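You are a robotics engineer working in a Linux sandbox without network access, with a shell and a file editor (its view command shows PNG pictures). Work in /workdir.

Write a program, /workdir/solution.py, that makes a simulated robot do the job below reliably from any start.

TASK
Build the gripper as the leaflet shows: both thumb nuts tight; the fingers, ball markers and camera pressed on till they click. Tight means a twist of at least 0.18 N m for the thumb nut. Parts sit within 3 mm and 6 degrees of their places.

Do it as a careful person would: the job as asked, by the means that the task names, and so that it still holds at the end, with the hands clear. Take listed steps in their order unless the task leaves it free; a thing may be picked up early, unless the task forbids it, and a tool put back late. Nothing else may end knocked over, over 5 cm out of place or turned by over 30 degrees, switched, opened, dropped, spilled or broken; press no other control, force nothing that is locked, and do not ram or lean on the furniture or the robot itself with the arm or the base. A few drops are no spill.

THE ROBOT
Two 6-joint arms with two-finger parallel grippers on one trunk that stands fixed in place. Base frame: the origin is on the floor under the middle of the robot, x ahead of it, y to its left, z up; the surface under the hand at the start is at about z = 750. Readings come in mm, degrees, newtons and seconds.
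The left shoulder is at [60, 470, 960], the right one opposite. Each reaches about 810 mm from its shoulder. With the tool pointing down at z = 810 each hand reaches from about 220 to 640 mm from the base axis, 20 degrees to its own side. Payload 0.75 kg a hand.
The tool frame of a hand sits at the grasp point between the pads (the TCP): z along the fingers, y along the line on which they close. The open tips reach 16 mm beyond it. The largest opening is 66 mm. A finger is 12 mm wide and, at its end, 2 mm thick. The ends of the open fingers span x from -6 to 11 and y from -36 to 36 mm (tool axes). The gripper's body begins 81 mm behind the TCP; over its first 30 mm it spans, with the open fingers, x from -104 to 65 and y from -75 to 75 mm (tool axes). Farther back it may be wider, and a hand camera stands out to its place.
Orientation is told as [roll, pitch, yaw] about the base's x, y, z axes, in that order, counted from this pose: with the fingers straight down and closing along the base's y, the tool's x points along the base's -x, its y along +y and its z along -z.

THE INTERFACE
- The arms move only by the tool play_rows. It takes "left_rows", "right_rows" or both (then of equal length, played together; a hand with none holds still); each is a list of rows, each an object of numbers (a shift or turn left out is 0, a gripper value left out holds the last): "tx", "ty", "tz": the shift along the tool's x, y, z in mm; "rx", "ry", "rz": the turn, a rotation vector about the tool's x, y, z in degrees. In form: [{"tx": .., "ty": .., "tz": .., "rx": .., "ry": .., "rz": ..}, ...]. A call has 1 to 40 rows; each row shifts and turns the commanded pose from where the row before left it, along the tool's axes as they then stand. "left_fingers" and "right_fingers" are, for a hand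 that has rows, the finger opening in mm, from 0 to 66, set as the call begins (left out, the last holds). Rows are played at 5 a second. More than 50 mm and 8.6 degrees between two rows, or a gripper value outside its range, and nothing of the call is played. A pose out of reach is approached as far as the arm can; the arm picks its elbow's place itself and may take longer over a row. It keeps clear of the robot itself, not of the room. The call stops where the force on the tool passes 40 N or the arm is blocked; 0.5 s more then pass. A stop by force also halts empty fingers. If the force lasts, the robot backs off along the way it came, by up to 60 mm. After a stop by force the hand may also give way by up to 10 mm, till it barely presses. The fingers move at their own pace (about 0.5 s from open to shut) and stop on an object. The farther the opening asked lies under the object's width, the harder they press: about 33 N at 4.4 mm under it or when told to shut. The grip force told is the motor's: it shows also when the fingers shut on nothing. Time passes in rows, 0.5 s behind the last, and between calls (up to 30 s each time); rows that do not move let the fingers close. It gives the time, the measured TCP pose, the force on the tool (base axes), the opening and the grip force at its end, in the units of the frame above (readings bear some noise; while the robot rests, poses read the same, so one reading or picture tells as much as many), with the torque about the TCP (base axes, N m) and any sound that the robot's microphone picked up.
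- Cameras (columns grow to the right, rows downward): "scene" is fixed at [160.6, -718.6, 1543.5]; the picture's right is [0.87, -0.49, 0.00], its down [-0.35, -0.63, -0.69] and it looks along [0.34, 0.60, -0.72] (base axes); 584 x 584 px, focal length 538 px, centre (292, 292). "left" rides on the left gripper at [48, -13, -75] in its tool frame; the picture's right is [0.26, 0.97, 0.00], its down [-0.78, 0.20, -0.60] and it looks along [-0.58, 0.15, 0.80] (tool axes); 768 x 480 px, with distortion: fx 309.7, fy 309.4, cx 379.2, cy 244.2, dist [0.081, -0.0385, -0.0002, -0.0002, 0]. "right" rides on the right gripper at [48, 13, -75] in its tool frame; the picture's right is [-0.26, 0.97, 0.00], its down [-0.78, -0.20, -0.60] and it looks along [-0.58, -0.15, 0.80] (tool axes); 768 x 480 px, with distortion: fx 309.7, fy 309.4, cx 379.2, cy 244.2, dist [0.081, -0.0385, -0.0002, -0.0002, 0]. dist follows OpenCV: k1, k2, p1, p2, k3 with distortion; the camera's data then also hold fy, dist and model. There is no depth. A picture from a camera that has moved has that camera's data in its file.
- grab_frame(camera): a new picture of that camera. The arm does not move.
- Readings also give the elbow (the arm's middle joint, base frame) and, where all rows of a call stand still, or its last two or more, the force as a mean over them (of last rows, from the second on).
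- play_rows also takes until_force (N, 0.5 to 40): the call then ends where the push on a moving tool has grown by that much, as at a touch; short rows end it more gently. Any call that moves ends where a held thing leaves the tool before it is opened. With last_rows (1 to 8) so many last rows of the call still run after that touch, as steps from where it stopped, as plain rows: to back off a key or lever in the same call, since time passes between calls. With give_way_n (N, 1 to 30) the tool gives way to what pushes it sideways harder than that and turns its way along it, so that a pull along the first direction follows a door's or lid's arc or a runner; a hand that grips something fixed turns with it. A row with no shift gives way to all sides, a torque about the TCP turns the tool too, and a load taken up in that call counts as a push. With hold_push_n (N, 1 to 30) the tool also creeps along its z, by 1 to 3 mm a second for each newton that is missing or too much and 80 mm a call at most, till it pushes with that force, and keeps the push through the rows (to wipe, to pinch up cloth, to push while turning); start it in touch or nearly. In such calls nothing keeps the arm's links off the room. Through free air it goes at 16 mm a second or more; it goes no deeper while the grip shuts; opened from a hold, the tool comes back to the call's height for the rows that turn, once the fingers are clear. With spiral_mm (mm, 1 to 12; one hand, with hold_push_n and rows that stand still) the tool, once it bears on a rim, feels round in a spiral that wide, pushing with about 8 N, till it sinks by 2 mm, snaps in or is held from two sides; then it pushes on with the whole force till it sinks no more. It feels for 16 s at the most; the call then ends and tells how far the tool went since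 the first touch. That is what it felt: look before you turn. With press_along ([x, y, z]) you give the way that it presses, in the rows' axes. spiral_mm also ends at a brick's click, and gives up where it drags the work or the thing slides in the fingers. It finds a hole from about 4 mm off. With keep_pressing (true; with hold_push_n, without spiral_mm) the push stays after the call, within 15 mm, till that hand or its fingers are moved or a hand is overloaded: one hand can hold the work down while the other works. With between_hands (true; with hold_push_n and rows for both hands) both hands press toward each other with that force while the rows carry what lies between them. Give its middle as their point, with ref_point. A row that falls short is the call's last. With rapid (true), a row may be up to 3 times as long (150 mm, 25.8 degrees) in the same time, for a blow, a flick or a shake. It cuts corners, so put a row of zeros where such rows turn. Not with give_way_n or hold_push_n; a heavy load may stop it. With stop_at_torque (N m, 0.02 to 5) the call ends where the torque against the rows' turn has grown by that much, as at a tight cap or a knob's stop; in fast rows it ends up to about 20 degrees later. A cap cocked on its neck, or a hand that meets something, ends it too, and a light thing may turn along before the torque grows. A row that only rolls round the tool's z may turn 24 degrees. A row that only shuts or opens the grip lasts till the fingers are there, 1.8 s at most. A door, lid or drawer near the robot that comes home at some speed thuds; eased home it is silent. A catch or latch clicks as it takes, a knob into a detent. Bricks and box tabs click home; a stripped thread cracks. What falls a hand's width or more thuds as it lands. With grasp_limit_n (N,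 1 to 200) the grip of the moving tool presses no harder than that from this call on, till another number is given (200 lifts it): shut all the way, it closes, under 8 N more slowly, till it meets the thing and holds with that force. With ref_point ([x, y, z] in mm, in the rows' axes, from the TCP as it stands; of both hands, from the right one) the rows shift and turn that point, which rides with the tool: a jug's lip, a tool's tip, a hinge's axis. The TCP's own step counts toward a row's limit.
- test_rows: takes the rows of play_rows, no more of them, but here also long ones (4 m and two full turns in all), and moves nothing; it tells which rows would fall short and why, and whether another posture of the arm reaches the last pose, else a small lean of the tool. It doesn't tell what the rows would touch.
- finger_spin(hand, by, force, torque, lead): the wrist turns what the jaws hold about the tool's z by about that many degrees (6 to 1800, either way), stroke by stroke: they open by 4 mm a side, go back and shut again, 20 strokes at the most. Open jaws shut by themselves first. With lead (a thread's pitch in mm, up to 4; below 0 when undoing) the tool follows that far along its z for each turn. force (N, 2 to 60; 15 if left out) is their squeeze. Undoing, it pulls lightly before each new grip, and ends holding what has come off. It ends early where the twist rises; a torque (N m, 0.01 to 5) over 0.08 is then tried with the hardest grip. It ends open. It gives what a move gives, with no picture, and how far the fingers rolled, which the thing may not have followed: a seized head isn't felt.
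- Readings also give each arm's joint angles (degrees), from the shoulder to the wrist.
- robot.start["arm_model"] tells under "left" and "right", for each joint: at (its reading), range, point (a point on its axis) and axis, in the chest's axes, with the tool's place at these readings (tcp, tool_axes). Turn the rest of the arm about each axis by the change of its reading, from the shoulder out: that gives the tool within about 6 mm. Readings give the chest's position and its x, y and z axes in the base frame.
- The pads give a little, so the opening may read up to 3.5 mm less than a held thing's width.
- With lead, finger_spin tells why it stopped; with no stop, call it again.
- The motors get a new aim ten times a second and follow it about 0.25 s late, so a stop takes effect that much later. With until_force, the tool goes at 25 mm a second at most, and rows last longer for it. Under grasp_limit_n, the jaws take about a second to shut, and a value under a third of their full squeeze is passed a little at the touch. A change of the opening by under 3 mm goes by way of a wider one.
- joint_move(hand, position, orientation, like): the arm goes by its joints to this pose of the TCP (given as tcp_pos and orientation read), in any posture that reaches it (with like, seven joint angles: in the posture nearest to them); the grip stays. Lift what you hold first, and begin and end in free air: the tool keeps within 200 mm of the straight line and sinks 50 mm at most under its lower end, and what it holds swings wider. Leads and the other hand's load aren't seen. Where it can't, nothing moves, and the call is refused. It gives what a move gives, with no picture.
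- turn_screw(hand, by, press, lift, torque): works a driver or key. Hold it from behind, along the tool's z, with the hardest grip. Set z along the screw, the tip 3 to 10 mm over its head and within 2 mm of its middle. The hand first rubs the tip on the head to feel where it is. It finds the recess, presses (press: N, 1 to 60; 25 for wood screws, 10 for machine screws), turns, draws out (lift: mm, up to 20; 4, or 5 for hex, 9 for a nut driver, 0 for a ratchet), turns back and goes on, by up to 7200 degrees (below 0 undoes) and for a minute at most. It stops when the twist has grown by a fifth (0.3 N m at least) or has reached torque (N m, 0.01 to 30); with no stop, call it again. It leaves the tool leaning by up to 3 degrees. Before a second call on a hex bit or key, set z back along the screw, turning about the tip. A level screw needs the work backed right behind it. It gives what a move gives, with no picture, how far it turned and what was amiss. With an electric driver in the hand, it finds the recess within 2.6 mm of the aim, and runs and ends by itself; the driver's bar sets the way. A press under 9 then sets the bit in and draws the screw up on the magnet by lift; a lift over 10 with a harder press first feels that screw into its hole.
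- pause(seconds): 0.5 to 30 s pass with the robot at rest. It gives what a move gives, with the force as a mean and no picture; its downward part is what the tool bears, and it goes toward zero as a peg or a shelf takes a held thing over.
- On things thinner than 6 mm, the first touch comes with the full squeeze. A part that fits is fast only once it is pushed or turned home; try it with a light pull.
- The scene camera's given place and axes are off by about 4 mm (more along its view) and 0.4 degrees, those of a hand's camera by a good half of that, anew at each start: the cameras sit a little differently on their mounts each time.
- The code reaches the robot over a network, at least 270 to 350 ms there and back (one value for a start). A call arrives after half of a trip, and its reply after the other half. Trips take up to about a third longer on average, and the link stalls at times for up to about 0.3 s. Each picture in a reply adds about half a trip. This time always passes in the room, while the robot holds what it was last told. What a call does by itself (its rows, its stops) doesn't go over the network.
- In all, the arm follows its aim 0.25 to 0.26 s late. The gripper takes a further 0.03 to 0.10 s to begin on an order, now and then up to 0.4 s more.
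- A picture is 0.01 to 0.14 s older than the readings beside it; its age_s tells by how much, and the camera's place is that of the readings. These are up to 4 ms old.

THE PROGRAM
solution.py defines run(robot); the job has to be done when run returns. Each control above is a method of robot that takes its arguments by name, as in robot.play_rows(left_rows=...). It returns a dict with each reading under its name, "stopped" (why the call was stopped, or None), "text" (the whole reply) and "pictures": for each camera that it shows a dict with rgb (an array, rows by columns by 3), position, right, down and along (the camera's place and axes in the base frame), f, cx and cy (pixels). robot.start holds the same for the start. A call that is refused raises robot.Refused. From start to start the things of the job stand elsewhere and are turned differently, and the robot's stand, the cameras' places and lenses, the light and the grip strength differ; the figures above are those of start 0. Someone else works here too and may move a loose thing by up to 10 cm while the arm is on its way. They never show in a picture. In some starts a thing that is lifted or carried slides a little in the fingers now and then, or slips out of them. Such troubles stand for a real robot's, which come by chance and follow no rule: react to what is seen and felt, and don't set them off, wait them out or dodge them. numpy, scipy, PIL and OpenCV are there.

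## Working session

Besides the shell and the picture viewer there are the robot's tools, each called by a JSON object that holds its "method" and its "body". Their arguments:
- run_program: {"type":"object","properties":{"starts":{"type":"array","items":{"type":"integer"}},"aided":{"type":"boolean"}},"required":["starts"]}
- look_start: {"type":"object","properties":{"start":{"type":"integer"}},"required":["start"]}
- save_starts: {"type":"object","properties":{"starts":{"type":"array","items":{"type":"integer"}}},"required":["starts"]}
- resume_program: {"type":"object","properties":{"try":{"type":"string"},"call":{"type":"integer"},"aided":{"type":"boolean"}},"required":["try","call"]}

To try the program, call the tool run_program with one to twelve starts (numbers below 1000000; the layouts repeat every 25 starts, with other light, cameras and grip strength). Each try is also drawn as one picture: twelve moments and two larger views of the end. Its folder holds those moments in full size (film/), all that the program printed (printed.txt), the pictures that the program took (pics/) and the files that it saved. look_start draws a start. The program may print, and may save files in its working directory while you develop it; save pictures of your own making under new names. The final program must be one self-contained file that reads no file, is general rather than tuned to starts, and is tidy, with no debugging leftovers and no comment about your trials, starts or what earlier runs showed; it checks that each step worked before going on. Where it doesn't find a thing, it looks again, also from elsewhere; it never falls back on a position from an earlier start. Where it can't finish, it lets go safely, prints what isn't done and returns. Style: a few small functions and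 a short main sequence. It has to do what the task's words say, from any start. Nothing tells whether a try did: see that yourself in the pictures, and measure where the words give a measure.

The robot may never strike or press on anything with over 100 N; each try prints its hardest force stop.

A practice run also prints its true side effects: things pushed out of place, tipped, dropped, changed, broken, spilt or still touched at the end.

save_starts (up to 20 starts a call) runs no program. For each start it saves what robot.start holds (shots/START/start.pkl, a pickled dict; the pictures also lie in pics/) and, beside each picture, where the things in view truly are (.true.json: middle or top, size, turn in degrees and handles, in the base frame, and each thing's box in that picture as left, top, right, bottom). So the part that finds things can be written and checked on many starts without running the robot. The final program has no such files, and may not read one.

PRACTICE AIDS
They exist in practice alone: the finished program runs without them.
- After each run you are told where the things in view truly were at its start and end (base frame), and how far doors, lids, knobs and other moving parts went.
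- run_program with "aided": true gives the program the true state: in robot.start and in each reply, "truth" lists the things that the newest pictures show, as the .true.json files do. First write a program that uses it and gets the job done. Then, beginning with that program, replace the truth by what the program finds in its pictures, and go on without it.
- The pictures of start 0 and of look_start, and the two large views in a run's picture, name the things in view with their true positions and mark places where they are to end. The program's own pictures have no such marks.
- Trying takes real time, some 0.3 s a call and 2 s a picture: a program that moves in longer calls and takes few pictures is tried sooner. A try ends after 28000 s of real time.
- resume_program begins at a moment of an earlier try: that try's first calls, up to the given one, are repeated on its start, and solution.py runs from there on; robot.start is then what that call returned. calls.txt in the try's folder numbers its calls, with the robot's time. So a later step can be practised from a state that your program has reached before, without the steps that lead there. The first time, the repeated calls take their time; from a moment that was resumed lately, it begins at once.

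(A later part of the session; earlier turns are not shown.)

View /workdir/tmp/scenes0.png

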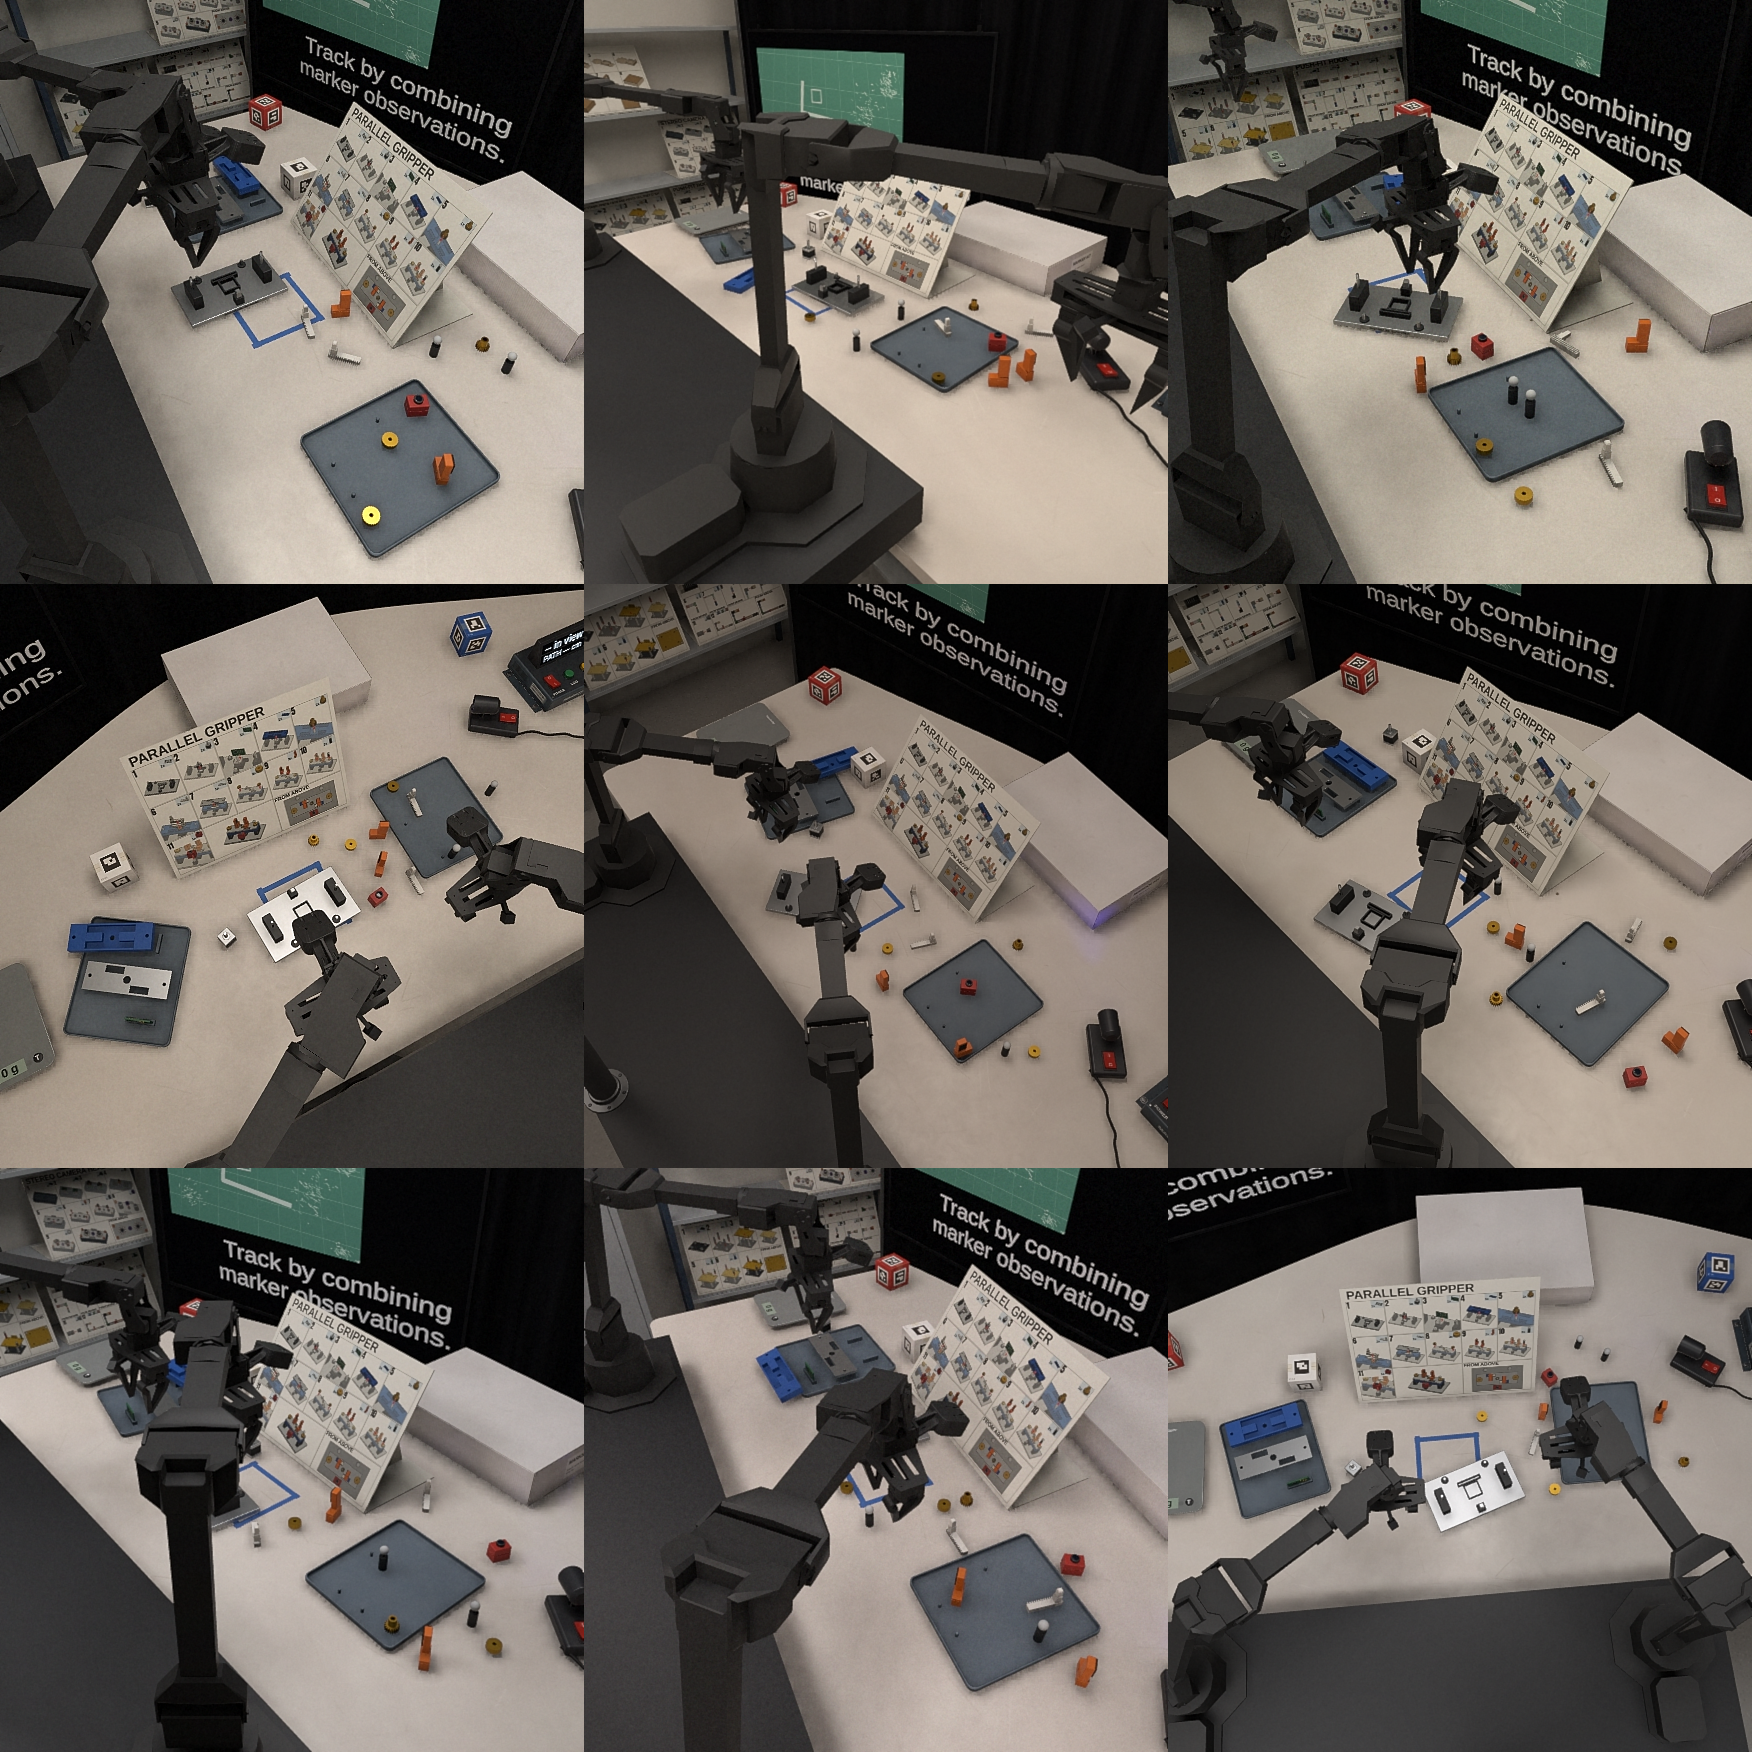

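```bash
cd /workdir && cat > dev/base0.py <<'E'
import numpy as np, time, os, sys, pickle
from scipy.spatial.transform import Rotation as Rot
R0=np.diag([-1.,1,-1])
def rpy(o): return Rot.from_euler('xyz',o,degrees=True).as_matrix()@R0
class Arm:
    def __init__(s,robot,side):
        s.r=robot;s.side=side;s.last=robot.start
        s.p=np.array(s.last[side+'_tcp_pos']);s.R=rpy(s.last[side+'_orientation'])
    def meas(s): return np.array(s.last[s.side+'_tcp_pos']),rpy(s.last[s.side+'_orientation'])
    def rows(s,p,R,step=40,ang=8):
        p=np.array(p,float)
        rv=Rot.from_matrix(s.R.T@R).as_rotvec(degrees=True)
        n=int(max(1,np.ceil(np.linalg.norm(p-s.p)/step),np.ceil(np.linalg.norm(rv)/ang)))
        d=(p-s.p)/n;out=[];Rc=s.R
        for i in range(n):
            t=Rc.T@d
            out.append(dict(tx=t[0],ty=t[1],tz=t[2],rx=rv[0]/n,ry=rv[1]/n,rz=rv[2]/n))
            Rc=Rc@Rot.from_rotvec(rv/n,degrees=True).as_matrix()
        return [{k:float(v) for k,v in r.items()} for r in out]
    def go(s,p,R,fingers=None,step=40,**kw):
        a={s.side+'_rows':s.rows(p,R,step)}
        if fingers is not None:a[s.side+'_fingers']=fingers
        t=time.time()
        s.last=s.r.play_rows(**a,**kw)
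        s.p=np.array(p,float);s.R=R
        m,Rm=s.meas()
        print(s.side,'go',np.round(p,1),'err',np.round(m-s.p,1),np.round(Rot.from_matrix(Rm@R.T).as_rotvec(degrees=True),1),'F',s.last[s.side+'_force'],s.last['stopped'],'pics',list(s.last.get('pictures',{})),'t',s.last['clock'],round(time.time()-t,1))
        return s.last
E
cat dev/base0.py > solution.py; cat >> solution.py <<'E'
def run(robot):
    print(os.getcwd(),os.listdir('.'),sys.version,os.cpu_count(),[a for a in dir(robot) if not a.startswith('_')])
    print(robot.start.get('truth'))
    L=Arm(robot,'left');R=Arm(robot,'right')
    r=L.go([350,300,1050],rpy([0,0,0]))
    print(r['text']); print({k:v for k,v in r.items() if k not in('text','pictures')})
    for y in (60,-70,-200):
        for z,x in ((1000,600),(920,570),(850,540)):
            R.go([x,y,z],rpy([0,-25,10]))
            t=time.time()
            g=robot.grab_frame(camera='right')
            print(time.time()-t,list(g.keys()))
    print(g['text'])
    R.go([450,-200,1000],rpy([0,0,0]))
E
```

```text
(no output)
```

{"method": "run_program", "body": {"starts": [0], "aided": true}}

```text
start 0: the program ran to its end; ended at 23 s after 20 calls; force stops 0; side effects: none; picture: runs/004_start0/film.png
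truly, at the start (base frame, mm): gripper base middle [430.0, 14.0, 789.0], turned 0.0 degrees; stepper motor middle [390.0, 377.0, 777.0], turned 71.0 degrees; guide deck middle [611.0, 365.0, 773.0], turned -91.0 degrees; brass pinion middle [777.0, -351.0, 762.0], turned 60.0 degrees; slotted cover middle [531.0, 290.0, 769.0], turned -90.0 degrees; toothed rack middle [539.0, -247.0, 770.0], turned 132.0 degrees; toothed rack middle [520.0, -148.0, 770.0], turned 74.0 degrees; thumb nut middle [411.0, -509.0, 761.0], turned 99.0 degrees; thumb nut middle [507.0, -425.0, 761.0], turned 74.0 degrees; gripper finger middle [592.0, -151.0, 781.0], turned -113.0 degrees; gripper finger middle [544.0, -505.0, 785.0], turned 149.0 degrees; ball marker middle [777.0, -412.0, 775.0], turned -70.0 degrees; ball marker middle [688.0, -319.0, 775.0], turned 129.0 degrees; wrist camera middle [582.0, -398.0, 772.0], turned 155.0 degrees; motor tray middle [535.0, 290.0, 758.0], turned -90.0 degrees; gripper leaflet middle [734.0, -66.0, 883.0], turned -93.0 degrees
truly, at the end (base frame, mm): gripper base middle [430.0, 14.0, 789.0], turned 0.0 degrees; stepper motor middle [390.0, 377.0, 777.0], turned 71.0 degrees; guide deck middle [611.0, 365.0, 773.0], turned -91.0 degrees; brass pinion middle [777.0, -351.0, 762.0], turned 60.0 degrees; slotted cover middle [531.0, 290.0, 769.0], turned -90.0 degrees; toothed rack middle [539.0, -247.0, 770.0], turned 132.0 degrees; toothed rack middle [520.0, -148.0, 770.0], turned 74.0 degrees; thumb nut middle [411.0, -509.0, 761.0], turned 99.0 degrees; thumb nut middle [507.0, -425.0, 761.0], turned 74.0 degrees; gripper finger middle [592.0, -151.0, 781.0], turned -113.0 degrees; gripper finger middle [544.0, -505.0, 785.0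], turned 149.0 degrees; ball marker middle [777.0, -412.0, 775.0], turned -70.0 degrees; ball marker middle [688.0, -319.0, 775.0], turned 129.0 degrees; wrist camera middle [582.0, -398.0, 772.0], turned 155.0 degrees; motor tray middle [535.0, 290.0, 758.0], turned -90.0 degrees; table scale tare button middle [444.0, 520.0, 769.0], slid to -0.0 (shut 0.0, open 2.0)
truly, parts that move: table scale tare button slides from 0 (shut) to 2 (open) mm: -0 at the start, -0 to -0 on the way, -0 at the end
ame': 'ball marker', 'centre': [777.0, -412.0, 775.0], 'size': [16.0, 16.0, 51.0], 'yaw': -70.0, 'tilt': 0, 'foot_top_z': [750.0, 801.0]}, {'name': 'ball marker', 'centre': [688.0, -319.0, 775.0], 'size': [16.0, 16.0, 51.0], 'yaw': 129.0, 'tilt': 0, 'foot_top_z': [750.0, 801.0]}, {'name': 'wrist camera', 'centre': [582.0, -398.0, 772.0], 'size': [34.0, 24.0, 36.0], 'yaw': 155.0, 'tilt': 0, 'foot_top_z': [754.0, 790.0]}, {'name': 'motor tray', 'centre': [535.0, 290.0, 758.0], 'size': [210.0, 240.0, 16.0], 'yaw': -90.0, 'tilt': 0, 'foot_top_z': [750.0, 766.0]}, {'name': 'table scale tare button', 'centre': [444.0, 520.0, 769.0], 'handles': [[444.0, 520.0, 771.0]], 'moves': 'slides', 'axis': [0.0, 0.0, -1.0], 'now': -0.0, 'shut_open': [0.0, 2.0]}]}
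right go [ 600   60 1000] err [-148.8 -115.2   36.2] [-1.9 13.2 -4.7] F [-5.1, -6.0, -1.9] None pics [] t 4.4 2.3
1.6142473220825195 ['stopped', 'text', 'taken', 'truth', 'pictures']
right go [570  60 920] err [-159.8 -116.1   38.3] [-2.3 13.3 -4.8] F [10.0, 12.0, 0.2] None pics [] t 6.5 1.2
1.661675214767456 ['stopped', 'text', 'taken', 'truth', 'pictures']
right go [540  60 850] err [-176.3 -114.3   45.7] [-2.6 13.3 -4.8] F [6.1, 11.4, -2.2] None pics [] t 8.2 1.0
1.3709046840667725 ['stopped', 'text', 'taken', 'truth', 'pictures']
right go [ 600  -70 1000] err [-156.9 -117.1   30.6] [-2.3 13.8 -5.1] F [1.4, 1.9, -3.9] None pics [] t 10.8 1.8
1.5138697624206543 ['stopped', 'text', 'taken', 'truth', 'pictures']
right go [570 -70 920] err [-170.9 -115.9   45.3] [-1.9 13.5 -5. ] F [8.0, 7.0, -0.3] None pics [] t 12.7 1.4
1.955223560333252 ['stopped', 'text', 'taken', 'truth', 'pictures']
right go [540 -70 850] err [-187.3 -116.8   56.5] [-1.9 13.3 -5. ] F [5.9, 7.4, -1.6] None pics [] t 14.5 1.4
1.48164701461792 ['stopped', 'text', 'taken', 'truth', 'pictures']
right go [ 600 -200 1000] err [-168.5 -116.4   39.8] [-1.6 13.8 -5. ] F [-0.5, 0.6, -4.1] None pics [] t 17.0 2.0
1.5207231044769287 ['stopped', 'text', 'taken', 'truth', 'pictures']
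right go [ 570 -200  920] err [-182.  -116.7   54.5] [-1.3 13.4 -5. ] F [8.0, 2.1, 1.2] None pics [] t 19.0 1.5
1.8390710353851318 ['stopped', 'text', 'taken', 'truth', 'pictures']
right go [ 540 -200  850] err [-196.  -114.3   65.3] [-1.3 13.1 -5. ] F [6.6, 2.5, -1.2] None pics [] t 20.7 1.3
1.3547255992889404 ['stopped', 'text', 'taken', 'truth', 'pictures']
taken
right go [ 450 -200 1000] err [-163.9 -105.6   78.4] [-1.2 12.5 -4.2] F [-5.7, -2.6, -3.8] None pics [] t 23.0 1.7
```

```bash
cd /workdir && ls -R runs/004_start0 | head -60; cut -c1-900 runs/004_start0/printed.txt | head -40; cat runs/004_start0/calls.txt | cut -c1-300 | head
```

```text
runs/004_start0:
calls.txt
film
film.png
pics
printed.txt
solution.py

runs/004_start0/film:
00_0s.png
01_0s.png
02_6s.png
03_6s.png
04_6s.png
05_13s.png
06_13s.png
07_19s.png
08_19s.png
09_19s.png
10_23s.png
11_23s.png

runs/004_start0/pics:
000_left.json
000_left.png
000_right.json
000_right.png
000_scene.json
000_scene.png
003_right.json
003_right.png
006_right.json
006_right.png
008_right.json
008_right.png
010_right.json
010_right.png
013_right.json
013_right.png
015_right.json
015_right.png
017_right.json
017_right.png
020_right.json
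020_right.png
022_right.json
022_right.png
/workdir/runs/004_start0 ['.link', 'solution.py', 'printed.txt', 'pics'] 3.13.15 (main, Aug  5 2026, 12:25:43) [GCC 15.3.0] 2 ['Refused', 'start']
[{'name': 'gripper base', 'centre': [430.0, 14.0, 789.0], 'size': [210.0, 120.0, 77.0], 'yaw': 0.0, 'tilt': 0, 'foot_top_z': [750.0, 827.0]}, {'name': 'stepper motor', 'centre': [390.0, 377.0, 777.0], 'size': [28.0, 28.0, 54.0], 'yaw': 71.0, 'tilt': 0, 'foot_top_z': [750.0, 804.0]}, {'name': 'guide deck', 'centre': [611.0, 365.0, 773.0], 'size': [170.0, 56.0, 17.0], 'yaw': -91.0, 'tilt': 3, 'foot_top_z': [760.0, 786.0]}, {'name': 'brass pinion', 'centre': [777.0, -351.0, 762.0], 'size': [22.0, 22.0, 24.0], 'yaw': 60.0, 'tilt': 0, 'foot_top_z': [750.0, 774.0]}, {'name': 'slotted cover', 'centre': [531.0, 290.0, 769.0], 'size': [170.0, 56.0, 7.0], 'yaw': -90.0, 'tilt': 0, 'foot_top_z': [766.0, 773.0]}, {'name': 'toothed rack', 'centre': [539.0, -247.0, 770.0], 'size': [60.0, 12.0, 41.0], 'yaw': 132.0, 'tilt': 0, 'foot_top_z': [750.0, 791.0]}, {'name': 'toothed rack', 'centre': [520.0, -148
left go [ 350  300 1050] err [ 0.  -1.4 -0.1] [-0.5 -0.   0.3] F [7.7, -5.4, 2.8] None pics [] t 2.2 1.5
clock: 2.2
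left_tcp_pos: [350.0, 298.6, 1049.9]
left_orientation: [-0.5, 0.0, 0.3]
left_force: [7.7, -5.4, 2.8]
left_ft_torque: [-0.08, -0.09, 0.13]
left_finger_gap: 66.0
left_finger_force: 0.0
left_joint angles: [30.3, -4.4, 0.0, 97.1, 0.4, 87.1, 30.6]
left_elbow: [91.1, 452.0, 1264.1]
right_tcp_pos: [306.0, -176.6, 1078.5]
right_orientation: [-0.8, 0.8, 0.2]
right_force: [-1.1, 0.0, -1.1]
right_ft_torque: [0.04, -0.1, -0.01]
right_finger_gap: 66.0
right_finger_force: 0.1
right_joint angles: [50.0, 5.5, 0.0, 79.6, 0.1, 96.0, 49.8]
right_elbow: [116.9, -403.1, 1252.9]
left joints allow a turn about the tool's z of: [200.0, -140.0]
chest position: [-0.0, 0.1, 960.0]
chest axes: [[1.0, 0.0, 0.0], [0.0, 1.0, 0.0], [0.0, 0.0, 1.0]]
{'stopped': None, 'clock': 2.2, 'left_tcp_pos': [350.0, 298.6, 1049.9], 'left_orientation': [-0.5, 0.0, 0.3], 'left_force': [7.7, -5.4, 2.8], 'left_ft_torque': [-0.08, -0.09, 0.13], 'left_finger_gap': 66.0, 'left_finger_force': 0.0, 'left_joint angles': [30.3, -4.4, 0.0, 97.1, 0.4, 87.1, 30.6], 'left_elbow': [91.1, 452.0, 1264.1], 'right_tcp_pos': [306.0, -176.6, 1078.5], 'right_orientation': [-0.8, 0.8, 0.2], 'right_force': [-1.1, 0.0, -1.1], 'right_ft_torque': [0.04, -0.1, -0.01], 'right_finger_gap': 66.0, 'right_finger_force': 0.1, 'right_joint angles': [50.0, 5.5, 0.0, 79.6, 0.1, 96.0, 49.8], 'right_elbow': [116.9, -403.1, 1252.9], "left joints allow a turn about the tool's z of": [200.0, -140.0], 'chest position': [-0.0, 0.1, 960.0], 'chest axes': [[1.0, 0.0, 0.0], [0.0, 1.0, 0.0], [0.0, 0.0, 1.0]], 'truth': [{'name': 'gripper base', 'centre': [430.0, 14.0, 789.0], 'size': [210.0, 1
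right go [ 600   60 1000] err [-148.8 -115.2   36.2] [-1.9 13.2 -4.7] F [-5.1, -6.0, -1.9] None pics [] t 4.4 2.3
1.6142473220825195 ['stopped', 'text', 'taken', 'truth', 'pictures']
right go [570  60 920] err [-159.8 -116.1   38.3] [-2.3 13.3 -4.8] F [10.0, 12.0, 0.2] None pics [] t 6.5 1.2
1.661675214767456 ['stopped', 'text', 'taken', 'truth', 'pictures']
right go [540  60 850] err [-176.3 -114.3   45.7] [-2.6 13.3 -4.8] F [6.1, 11.4, -2.2] None pics [] t 8.2 1.0
1.3709046840667725 ['stopped', 'text', 'taken', 'truth', 'pictures']
right go [ 600  -70 1000] err [-156.9 -117.1   30.6] [-2.3 13.8 -5.1] F [1.4, 1.9, -3.9] None pics [] t 10.8 1.8
1.5138697624206543 ['stopped', 'text', 'taken', 'truth', 'pictures']
right go [570 -70 920] err [-170.9 -115.9   45.3] [-1.9 13.5 -5. ] F [8.0, 7.0, -0.3] None pics [] t 12.7 1.4
1.955223560333252 ['stopped', 'text', 'taken', 'truth', 'pictures']
right go [540 -70 850] err [-187.3 -116.8   56.5] [-1.9 13.3 -5. ] F [5.9, 7.4, -1.6] None pics [] t 14.5 1.4
1.48164701461792 ['stopped', 'text', 'taken', 'truth', 'pictures']
right go [ 600 -200 1000] err [-168.5 -116.4   39.8] [-1.6 13.8 -5. ] F [-0.5, 0.6, -4.1] None pics [] t 17.0 2.0
1.5207231044769287 ['stopped', 'text', 'taken', 'truth', 'pictures']
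right go [ 570 -200  920] err [-182.  -116.7   54.5] [-1.3 13.4 -5. ] F [8.0, 2.1, 1.2] None pics [] t 19.0 1.5
1.8390710353851318 ['stopped', 'text', 'taken', 'truth', 'pictures']
1 2.2 s play_rows
2 4.4 s play_rows
3 4.7 s grab_frame
4 6.5 s play_rows
5 6.8 s grab_frame
6 8.2 s play_rows
7 8.6 s grab_frame
8 10.8 s play_rows
9 11.1 s grab_frame
10 12.7 s play_rows
```

View /workdir/runs/004_start0/film.png

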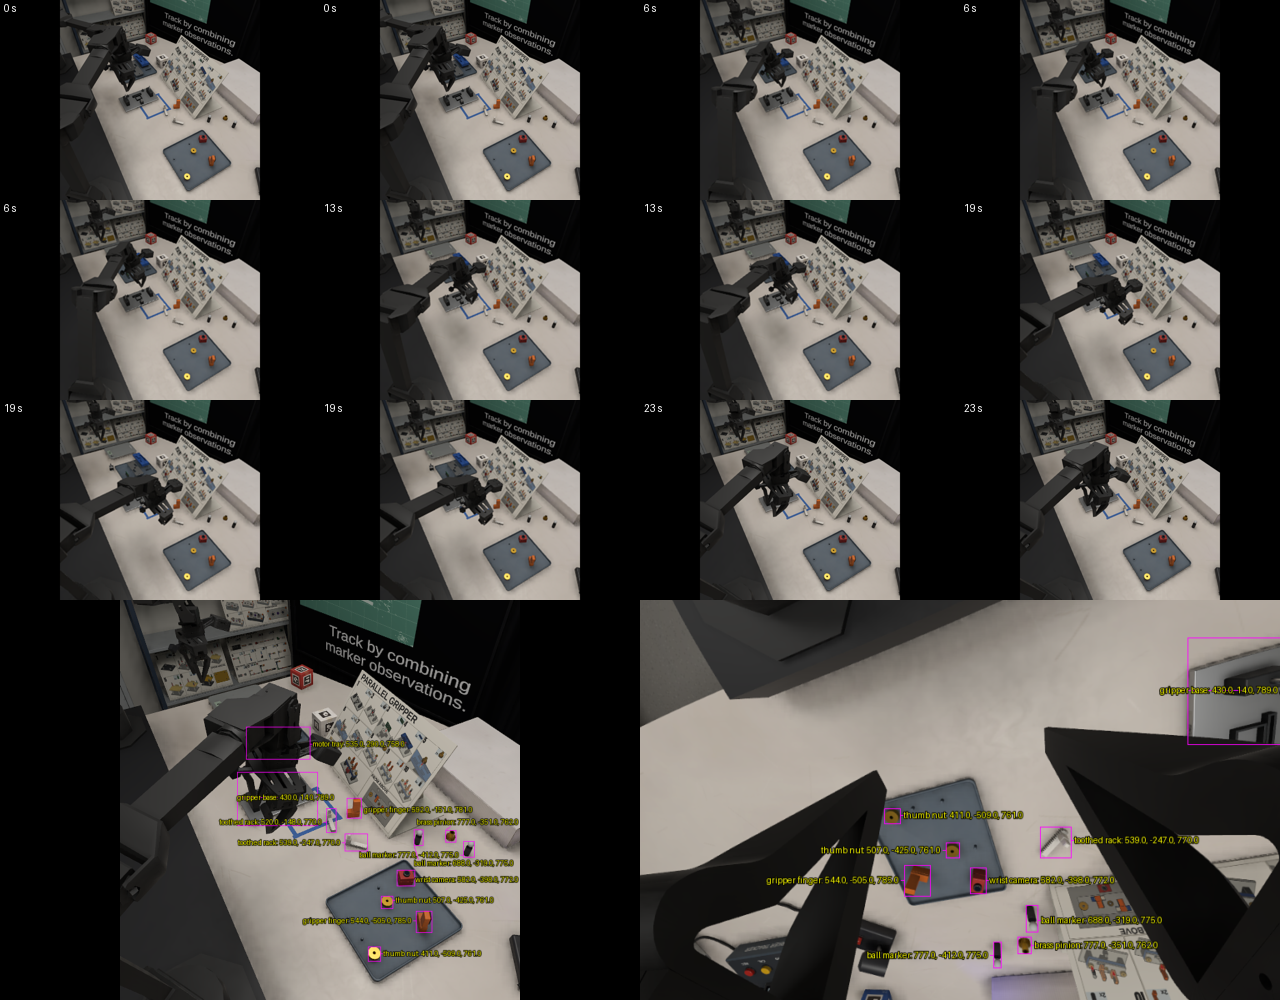

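```bash
cd /workdir && cat > dev/kin0.py <<'E'
import pickle,numpy as np
from scipy.spatial.transform import Rotation as Rot
np.set_printoptions(precision=2,suppress=True,linewidth=150)
for s in (0,1,5):
  st=pickle.load(open(f'shots/{s}/start.pkl','rb'))
  for side in ('left','right'):
    m=st['arm_model'][side]
    P=np.array(m['point']);A=np.array(m['axis']);q=np.array(m['at'])
    tcp=np.array(m['tcp']);T=np.array(m['tool_axes']).T
    # unwind to zero
    for i in range(7):
        if not np.any(A[i]):continue
        R=Rot.from_rotvec(-A[i]/np.linalg.norm(A[i])*q[i],degrees=True).as_matrix()
        P[i+1:]=(P[i+1:]-P[i])@R.T+P[i];A[i+1:]=A[i+1:]@R.T
        tcp=R@(tcp-P[i])+P[i];T=R@T
    if s==0: print(side);print(np.c_[P,A]);print(T)
    print(tcp)
E
python3 dev/kin0.py; cat runs/004_start0/pics/003_right.json
```

```text
left
[[ 60.   470.   -48.1    0.     0.    -1.  ]
 [ 60.   470.     0.     0.     1.     0.  ]
 [ 60.   470.     0.     0.     0.     0.  ]
 [119.54 470.   300.03   0.     1.    -0.  ]
 [119.58 470.   500.01  -0.    -0.    -1.  ]
 [119.6  470.   600.     0.     1.    -0.  ]
 [119.6  470.01 704.73  -0.    -0.    -1.  ]]
[[ 1.  0. -0.]
 [-0.  1.  0.]
 [ 0. -0.  1.]]
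[119.55 470.01 799.76]
right
[[  60.   -470.    -48.      0.      0.      1.  ]
 [  60.   -470.      0.     -0.      1.      0.  ]
 [  60.   -470.      0.      0.      0.      0.  ]
 [ 119.52 -469.99  300.03   -0.      1.     -0.  ]
 [ 119.49 -469.97  500.05   -0.      0.      1.  ]
 [ 119.53 -469.96  600.06   -0.      1.     -0.  ]
 [ 119.58 -469.98  704.78   -0.     -0.      1.  ]]
[[ 1. -0. -0.]
 [ 0.  1. -0.]
 [ 0.  0.  1.]]
[ 119.42 -469.99  799.79]
[119.52 469.98 799.68]
[ 119.48 -469.9   799.75]
[119.44 469.96 799.8 ]
[ 119.46 -470.04  799.71]
{"position": [388.6, -48.3, 1102.0], "right": [0.1621, 0.9851, 0.0568], "down": [0.6507, -0.15, 0.7444], "along": [0.7419, -0.0837, -0.6653], "f": 309.7, "cx": 379.2, "cy": 244.2, "fy": 309.4, "dist": [0.081, -0.0385, -0.0002, -0.0002, 0], "model": "radial", "age_s": 0.03}
```

View /workdir/runs/004_start0/pics/003_right.png

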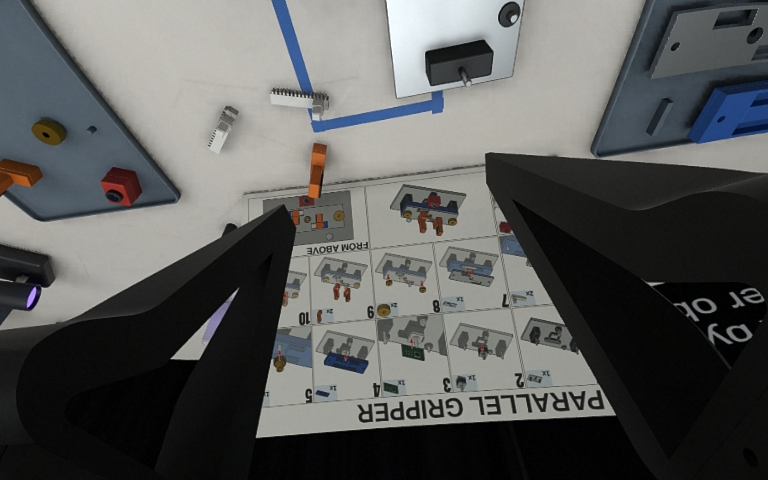

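```bash
cd /workdir && cat > dev/kin.py <<'E'
import numpy as np
from scipy.spatial.transform import Rotation as Rot
def rz(a):
    c,s=np.cos(np.radians(a)),np.sin(np.radians(a));return np.array([[c,-s,0],[s,c,0],[0,0,1.]])
def ry(a):
    c,s=np.cos(np.radians(a)),np.sin(np.radians(a));return np.array([[c,0,s],[0,1.,0],[-s,0,c]])
def rx(a):
    c,s=np.cos(np.radians(a)),np.sin(np.radians(a));return np.array([[1.,0,0],[0,c,-s],[0,s,c]])
SH={'left':np.array([60,470,960.]),'right':np.array([60,-470,960.])}
SG={'left':-1,'right':1}
U=np.hypot(59.55,300);UA=np.degrees(np.arctan2(59.55,300))
def ik(side,p,R):
    w=np.array(p)-199.75*R[:,2]-SH[side]
    d=np.linalg.norm(w)
    if d>U+300-1e-6 or d<100:return None
    a1=np.degrees(np.arctan2(w[1],w[0]))
    el=np.degrees(np.arctan2(np.hypot(w[0],w[1]),w[2]))
    b=np.degrees(np.arccos((U*U+d*d-300**2)/(2*U*d)))
    g=180-np.degrees(np.arccos((U*U+300**2-d*d)/(2*U*300)))
    q2=el-b-UA;q3=g+UA
    M=(rz(a1)@ry(q2+q3)).T@R
    q5=np.degrees(np.arccos(np.clip(M[2,2],-1,1)))
    q4=np.degrees(np.arctan2(M[1,2],M[0,2]));q6=np.degrees(np.arctan2(M[2,1],-M[2,0]))
    s=SG[side]
    return np.array([s*a1,q2,q3,s*q4,q5,s*q6]),d
def ok(side,p,R,dmax=598):
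    r=ik(side,p,R)
    if r is None:return False
    q,d=r
    return d<dmax and -100<q[1]<67 and abs(q[3])<165 and q[4]<120 and abs(q[5])<168
CAM={'left':(np.array([48,-13,-75.]),np.array([[0.26,0.97,0],[-.78,.2,-.6],[-.58,.15,.8]]).T),'right':(np.array([48,13,-75.]),np.array([[-0.26,0.97,0],[-.78,-.2,-.6],[-.58,-.15,.8]]).T)}
E
cat dev/base0.py dev/kin.py > solution.py; cat >> solution.py <<'E'
def run(robot):
    A={s:Arm(robot,s) for s in('left','right')}
    n=rz(-3)@np.array([-.89,0,.45]);up=rz(-3)@np.array([.45,0,.89]);rt=rz(-3)@np.array([0,-1.,0])
    o=np.array([640,-61,750.])
    rng=np.random.default_rng(0)
    A['left'].go([350,400,1000],rpy([0,0,0]))
    A['right'].go([400,-300,1000],rpy([0,0,0]))
    for side,us in(('right',(160,80,0)),('left',(-160,-80))):
      for u in us:
        for v in(215,135,55):
            t=o+rt*u+up*v;best=None
            for i in range(20000):
                R=rpy([0,0,0]);R=rz(rng.uniform(-60,60))@ry(rng.uniform(-80,-10))@R@rz(rng.uniform(-40,40))
                c,C=CAM[side];dist=rng.uniform(105,200)
                ray=R@C@np.array([rng.uniform(-.2,.2),rng.uniform(-.5,-.3),1]);ray/=np.linalg.norm(ray)
                p=t-ray*dist-R@c
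                pts=np.array([[0,36,16],[0,-36,16],[-104,75,-81],[-104,-75,-81],[65,75,-81],[65,-75,-81]])@R.T+p
                if ((pts-o)@n).min()<28 or pts[:,2].min()<835 or not ok(side,p,R,590):continue
                sc=dist/max(-ray@n,.01)
                if best is None or sc<best[0]:best=(sc,p,R)
            print(u,v,best and best[0])
            if best:
                A[side].go(best[1],best[2]);robot.grab_frame(camera=side)
      A[side].go([400,-400*SG[side],1000],rpy([0,0,0]))
E
```

```text
(no output)
```

{"method": "run_program", "body": {"starts": [0]}}

```text
start 0: the program ran to its end; ended at 63 s after 34 calls; force stops 0; side effects: none; picture: runs/005_start0/film.png
truly, at the start (base frame, mm): gripper base middle [430.0, 14.0, 789.0], turned 0.0 degrees; stepper motor middle [390.0, 377.0, 777.0], turned 71.0 degrees; guide deck middle [611.0, 365.0, 773.0], turned -91.0 degrees; brass pinion middle [777.0, -351.0, 762.0], turned 60.0 degrees; slotted cover middle [531.0, 290.0, 769.0], turned -90.0 degrees; toothed rack middle [539.0, -247.0, 770.0], turned 132.0 degrees; toothed rack middle [520.0, -148.0, 770.0], turned 74.0 degrees; thumb nut middle [411.0, -509.0, 761.0], turned 99.0 degrees; thumb nut middle [507.0, -425.0, 761.0], turned 74.0 degrees; gripper finger middle [592.0, -151.0, 781.0], turned -113.0 degrees; gripper finger middle [544.0, -505.0, 785.0], turned 149.0 degrees; ball marker middle [777.0, -412.0, 775.0], turned -70.0 degrees; ball marker middle [688.0, -319.0, 775.0], turned 129.0 degrees; wrist camera middle [582.0, -398.0, 772.0], turned 155.0 degrees; motor tray middle [535.0, 290.0, 758.0], turned -90.0 degrees; gripper leaflet middle [734.0, -66.0, 883.0], turned -93.0 degrees
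truly, at the end (base frame, mm): gripper base middle [430.0, 14.0, 789.0], turned 0.0 degrees; stepper motor middle [390.0, 377.0, 777.0], turned 71.0 degrees; driver board middle [457.0, 250.0, 769.0], turned -90.0 degrees; guide deck middle [611.0, 365.0, 773.0], turned -91.0 degrees; brass pinion middle [777.0, -351.0, 762.0], turned 60.0 degrees; slotted cover middle [531.0, 290.0, 769.0], turned -90.0 degrees; toothed rack middle [539.0, -247.0, 770.0], turned 132.0 degrees; toothed rack middle [520.0, -148.0, 770.0], turned 74.0 degrees; thumb nut middle [411.0, -509.0, 761.0], turned 99.0 degrees; thumb nut middle [507.0, -425.0, 761.0], turned 74.0 degrees; gripper finger middle [544.0, -505.0, 785.0], turned 149.0 degrees; ball marker middle [777.0, -412.0, 775.0], turned -70.0 degrees; ball marker middle [688.0, -319.0, 775.0], turned 129.0 degrees; wrist camera middle [582.0, -398.0, 772.0], turned 155.0 degrees; finger tray middle [502.0, -453.0, 756.0], turned -90.0 degrees; motor tray middle [535.0, 290.0, 758.0], turned -90.0 degrees
truly, parts that move: table scale tare button slides from 0 (shut) to 2 (open) mm: -0 at the start, -0 to -0 on the way, -0 at the end
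left go [ 350  400 1000] err [ 0.6 -1.3 -0.3] [-0.6  0.2  0.3] F [8.1, -3.0, 1.5] None pics [] t 2.6 2.3
right go [ 400 -300 1000] err [0.7 1.1 3.7] [ 0.5 -0.3 -0.1] F [1.2, 0.7, 2.5] None pics [] t 4.5 1.7
160 215 125.31209322024945
right go [ 698.7 -209.4  982.6] err [-2.7  3.1 -5.2] [ 0.2  1.1 -0.2] F [-9.1, -5.0, 1.3] None pics [] t 8.2 2.8
160 135 126.50272510577304
right go [ 664.7 -220.8  917.2] err [  2.   -1.7 -12.5] [-0.5  1.1 -0.3] F [9.5, 6.5, -4.1] None pics [] t 11.4 2.6
160 55 133.6853965271915
right go [ 628.2 -206.2  848. ] err [3.2 0.5 4.3] [ 0.7 -0.2 -0.4] F [2.1, 1.6, 3.3] None pics [] t 14.2 1.9
80 215 128.0878828428917
right go [ 700.6 -137.7  979. ] err [ 1.3 -2.8 -0.7] [ 0.2  0.6 -0.4] F [-12.6, -9.5, 0.0] None pics [] t 17.5 2.7
80 135 127.69058292781239
right go [ 663.4 -149.5  909.3] err [ 3.2 -0.5  5.2] [ 0.5  0.2 -0. ] F [0.9, 1.8, 3.6] None pics [] t 21.6 3.3
80 55 132.98178910458793
right go [ 632.2 -140.6  849.6] err [-4.1  2.8 -9.8] [-0.4  1.   0.4] F [-3.8, -2.5, -2.1] None pics [] t 25.0 2.7
0 215 138.45286616629528
right go [695.5 -70.2 981.6] err [-3.   3.6 -2.4] [-0.2  0.7  0.1] F [-12.7, -11.2, 1.6] None pics [] t 28.4 2.8
0 135 128.09015716895067
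right go [666.7 -48.4 907.6] err [ 1.3 -0.2 -2.9] [ 0.5  0.7 -0.2] F [-10.1, -10.4, 2.7] None pics [] t 32.0 2.0
0 55 137.79001350679746
right go [632.4 -88.9 850.5] err [ -1.9   2.  -17.2] [-1.6  1.2  0.4] F [14.1, 13.8, -5.0] None pics [] t 35.5 2.0
right go [ 400 -400 1000] err [ 2.4  2.  -1.3] [ 0.6  0.1 -0. ] F [9.0, 1.9, 0.9] None pics [] t 39.1 2.6
-160 215 129.494396671476
left go [708.3 125.1 967. ] err [-3.5  1.4 -4.8] [-0.1  1.  -0.3] F [-12.9, 10.3, 0.3] None pics [] t 43.3 3.6
-160 135 125.6238659325608
left go [678.9 106.7 910.3] err [ 0.5 -2.7  5.7] [-1.3  0.2  0.1] F [2.3, -2.2, 3.7] None pics [] t 46.0 2.1
-160 55 134.20182378882836
left go [646.3  98.3 854.2] err [-0.2  3.2 -0. ] [-0.5  0.3  0.3] F [-13.5, 11.1, 1.3] None pics [] t 49.2 2.5
-80 215 149.79343936294262
left go [688.5  35.9 975.6] err [-0.1  3.  -1.1] [0.  1.  0.2] F [-10.0, 10.1, 4.5] None pics [] t 52.8 2.9
-80 135 136.42071382181092
left go [665.6  22.2 910.6] err [3.4 1.5 5.9] [-0.9  0.2  0.4] F [-3.7, 3.2, 3.1] None pics [] t 56.4 2.3
-80 55 138.70846756662576
left go [639.4  25.7 855.2] err [-1.1  1.2 -0.1] [-0.2  0.5  0.2] F [-15.1, 14.0, 2.1] None pics [] t 59.6 2.0
left go [ 400  400 1000] err [ 3.3 -1.  -3.8] [-1.1 -0.   0.3] F [8.8, -3.3, 1.3] None pics [] t 63.3 3.1
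```

```bash
cd /workdir && cat > dev/leaf.py <<'E'
import glob,json,cv2,numpy as np,sys
sys.path.insert(0,'dev')
from kin import *
fs=sorted(f for f in glob.glob('runs/005_start0/pics/*.png') if '000_' not in f)
n=rz(-3)@np.array([-.89,0,.45]);up=rz(-3)@np.array([.45,0,.89]);rt=rz(-3)@np.array([0,-1.,0]);o=np.array([640,-61,750.])
T=[(u,v) for u in(160,80,0,-160,-80) for v in(215,135,55)]
out={}
for f,(u,v) in zip(fs,T):
    j=json.load(open(f[:-3]+'json'));im=cv2.imread(f)
    a,b=np.meshgrid(np.linspace(-58,58,640),np.linspace(58,-58,640))
    P=o+(u+a)[...,None]*rt+(v+b)[...,None]*up
    C=np.array([j['right'],j['down'],j['along']])
    X=(P.reshape(-1,3)-j['position'])@C.T
    K=np.array([[j['f'],0,j['cx']],[0,j['fy'],j['cy']],[0,0,1]])
    uv=cv2.projectPoints(X,np.zeros(3),np.zeros(3),K,np.array(j['dist'],float))[0].reshape(640,640,2).astype('f')
    out[u,v]=cv2.remap(im,uv[...,0],uv[...,1],cv2.INTER_LANCZOS4)
cv2.imwrite('tmp/l1.png',np.vstack([np.hstack([out[u,v] for u in(-160,-80,0)]) for v in(215,135,55)]))
cv2.imwrite('tmp/l2.png',np.vstack([np.hstack([out[u,v] for u in(80,160)]) for v in(215,135,55)]))
E
python3 dev/leaf.py
```

```text
(no output)
```

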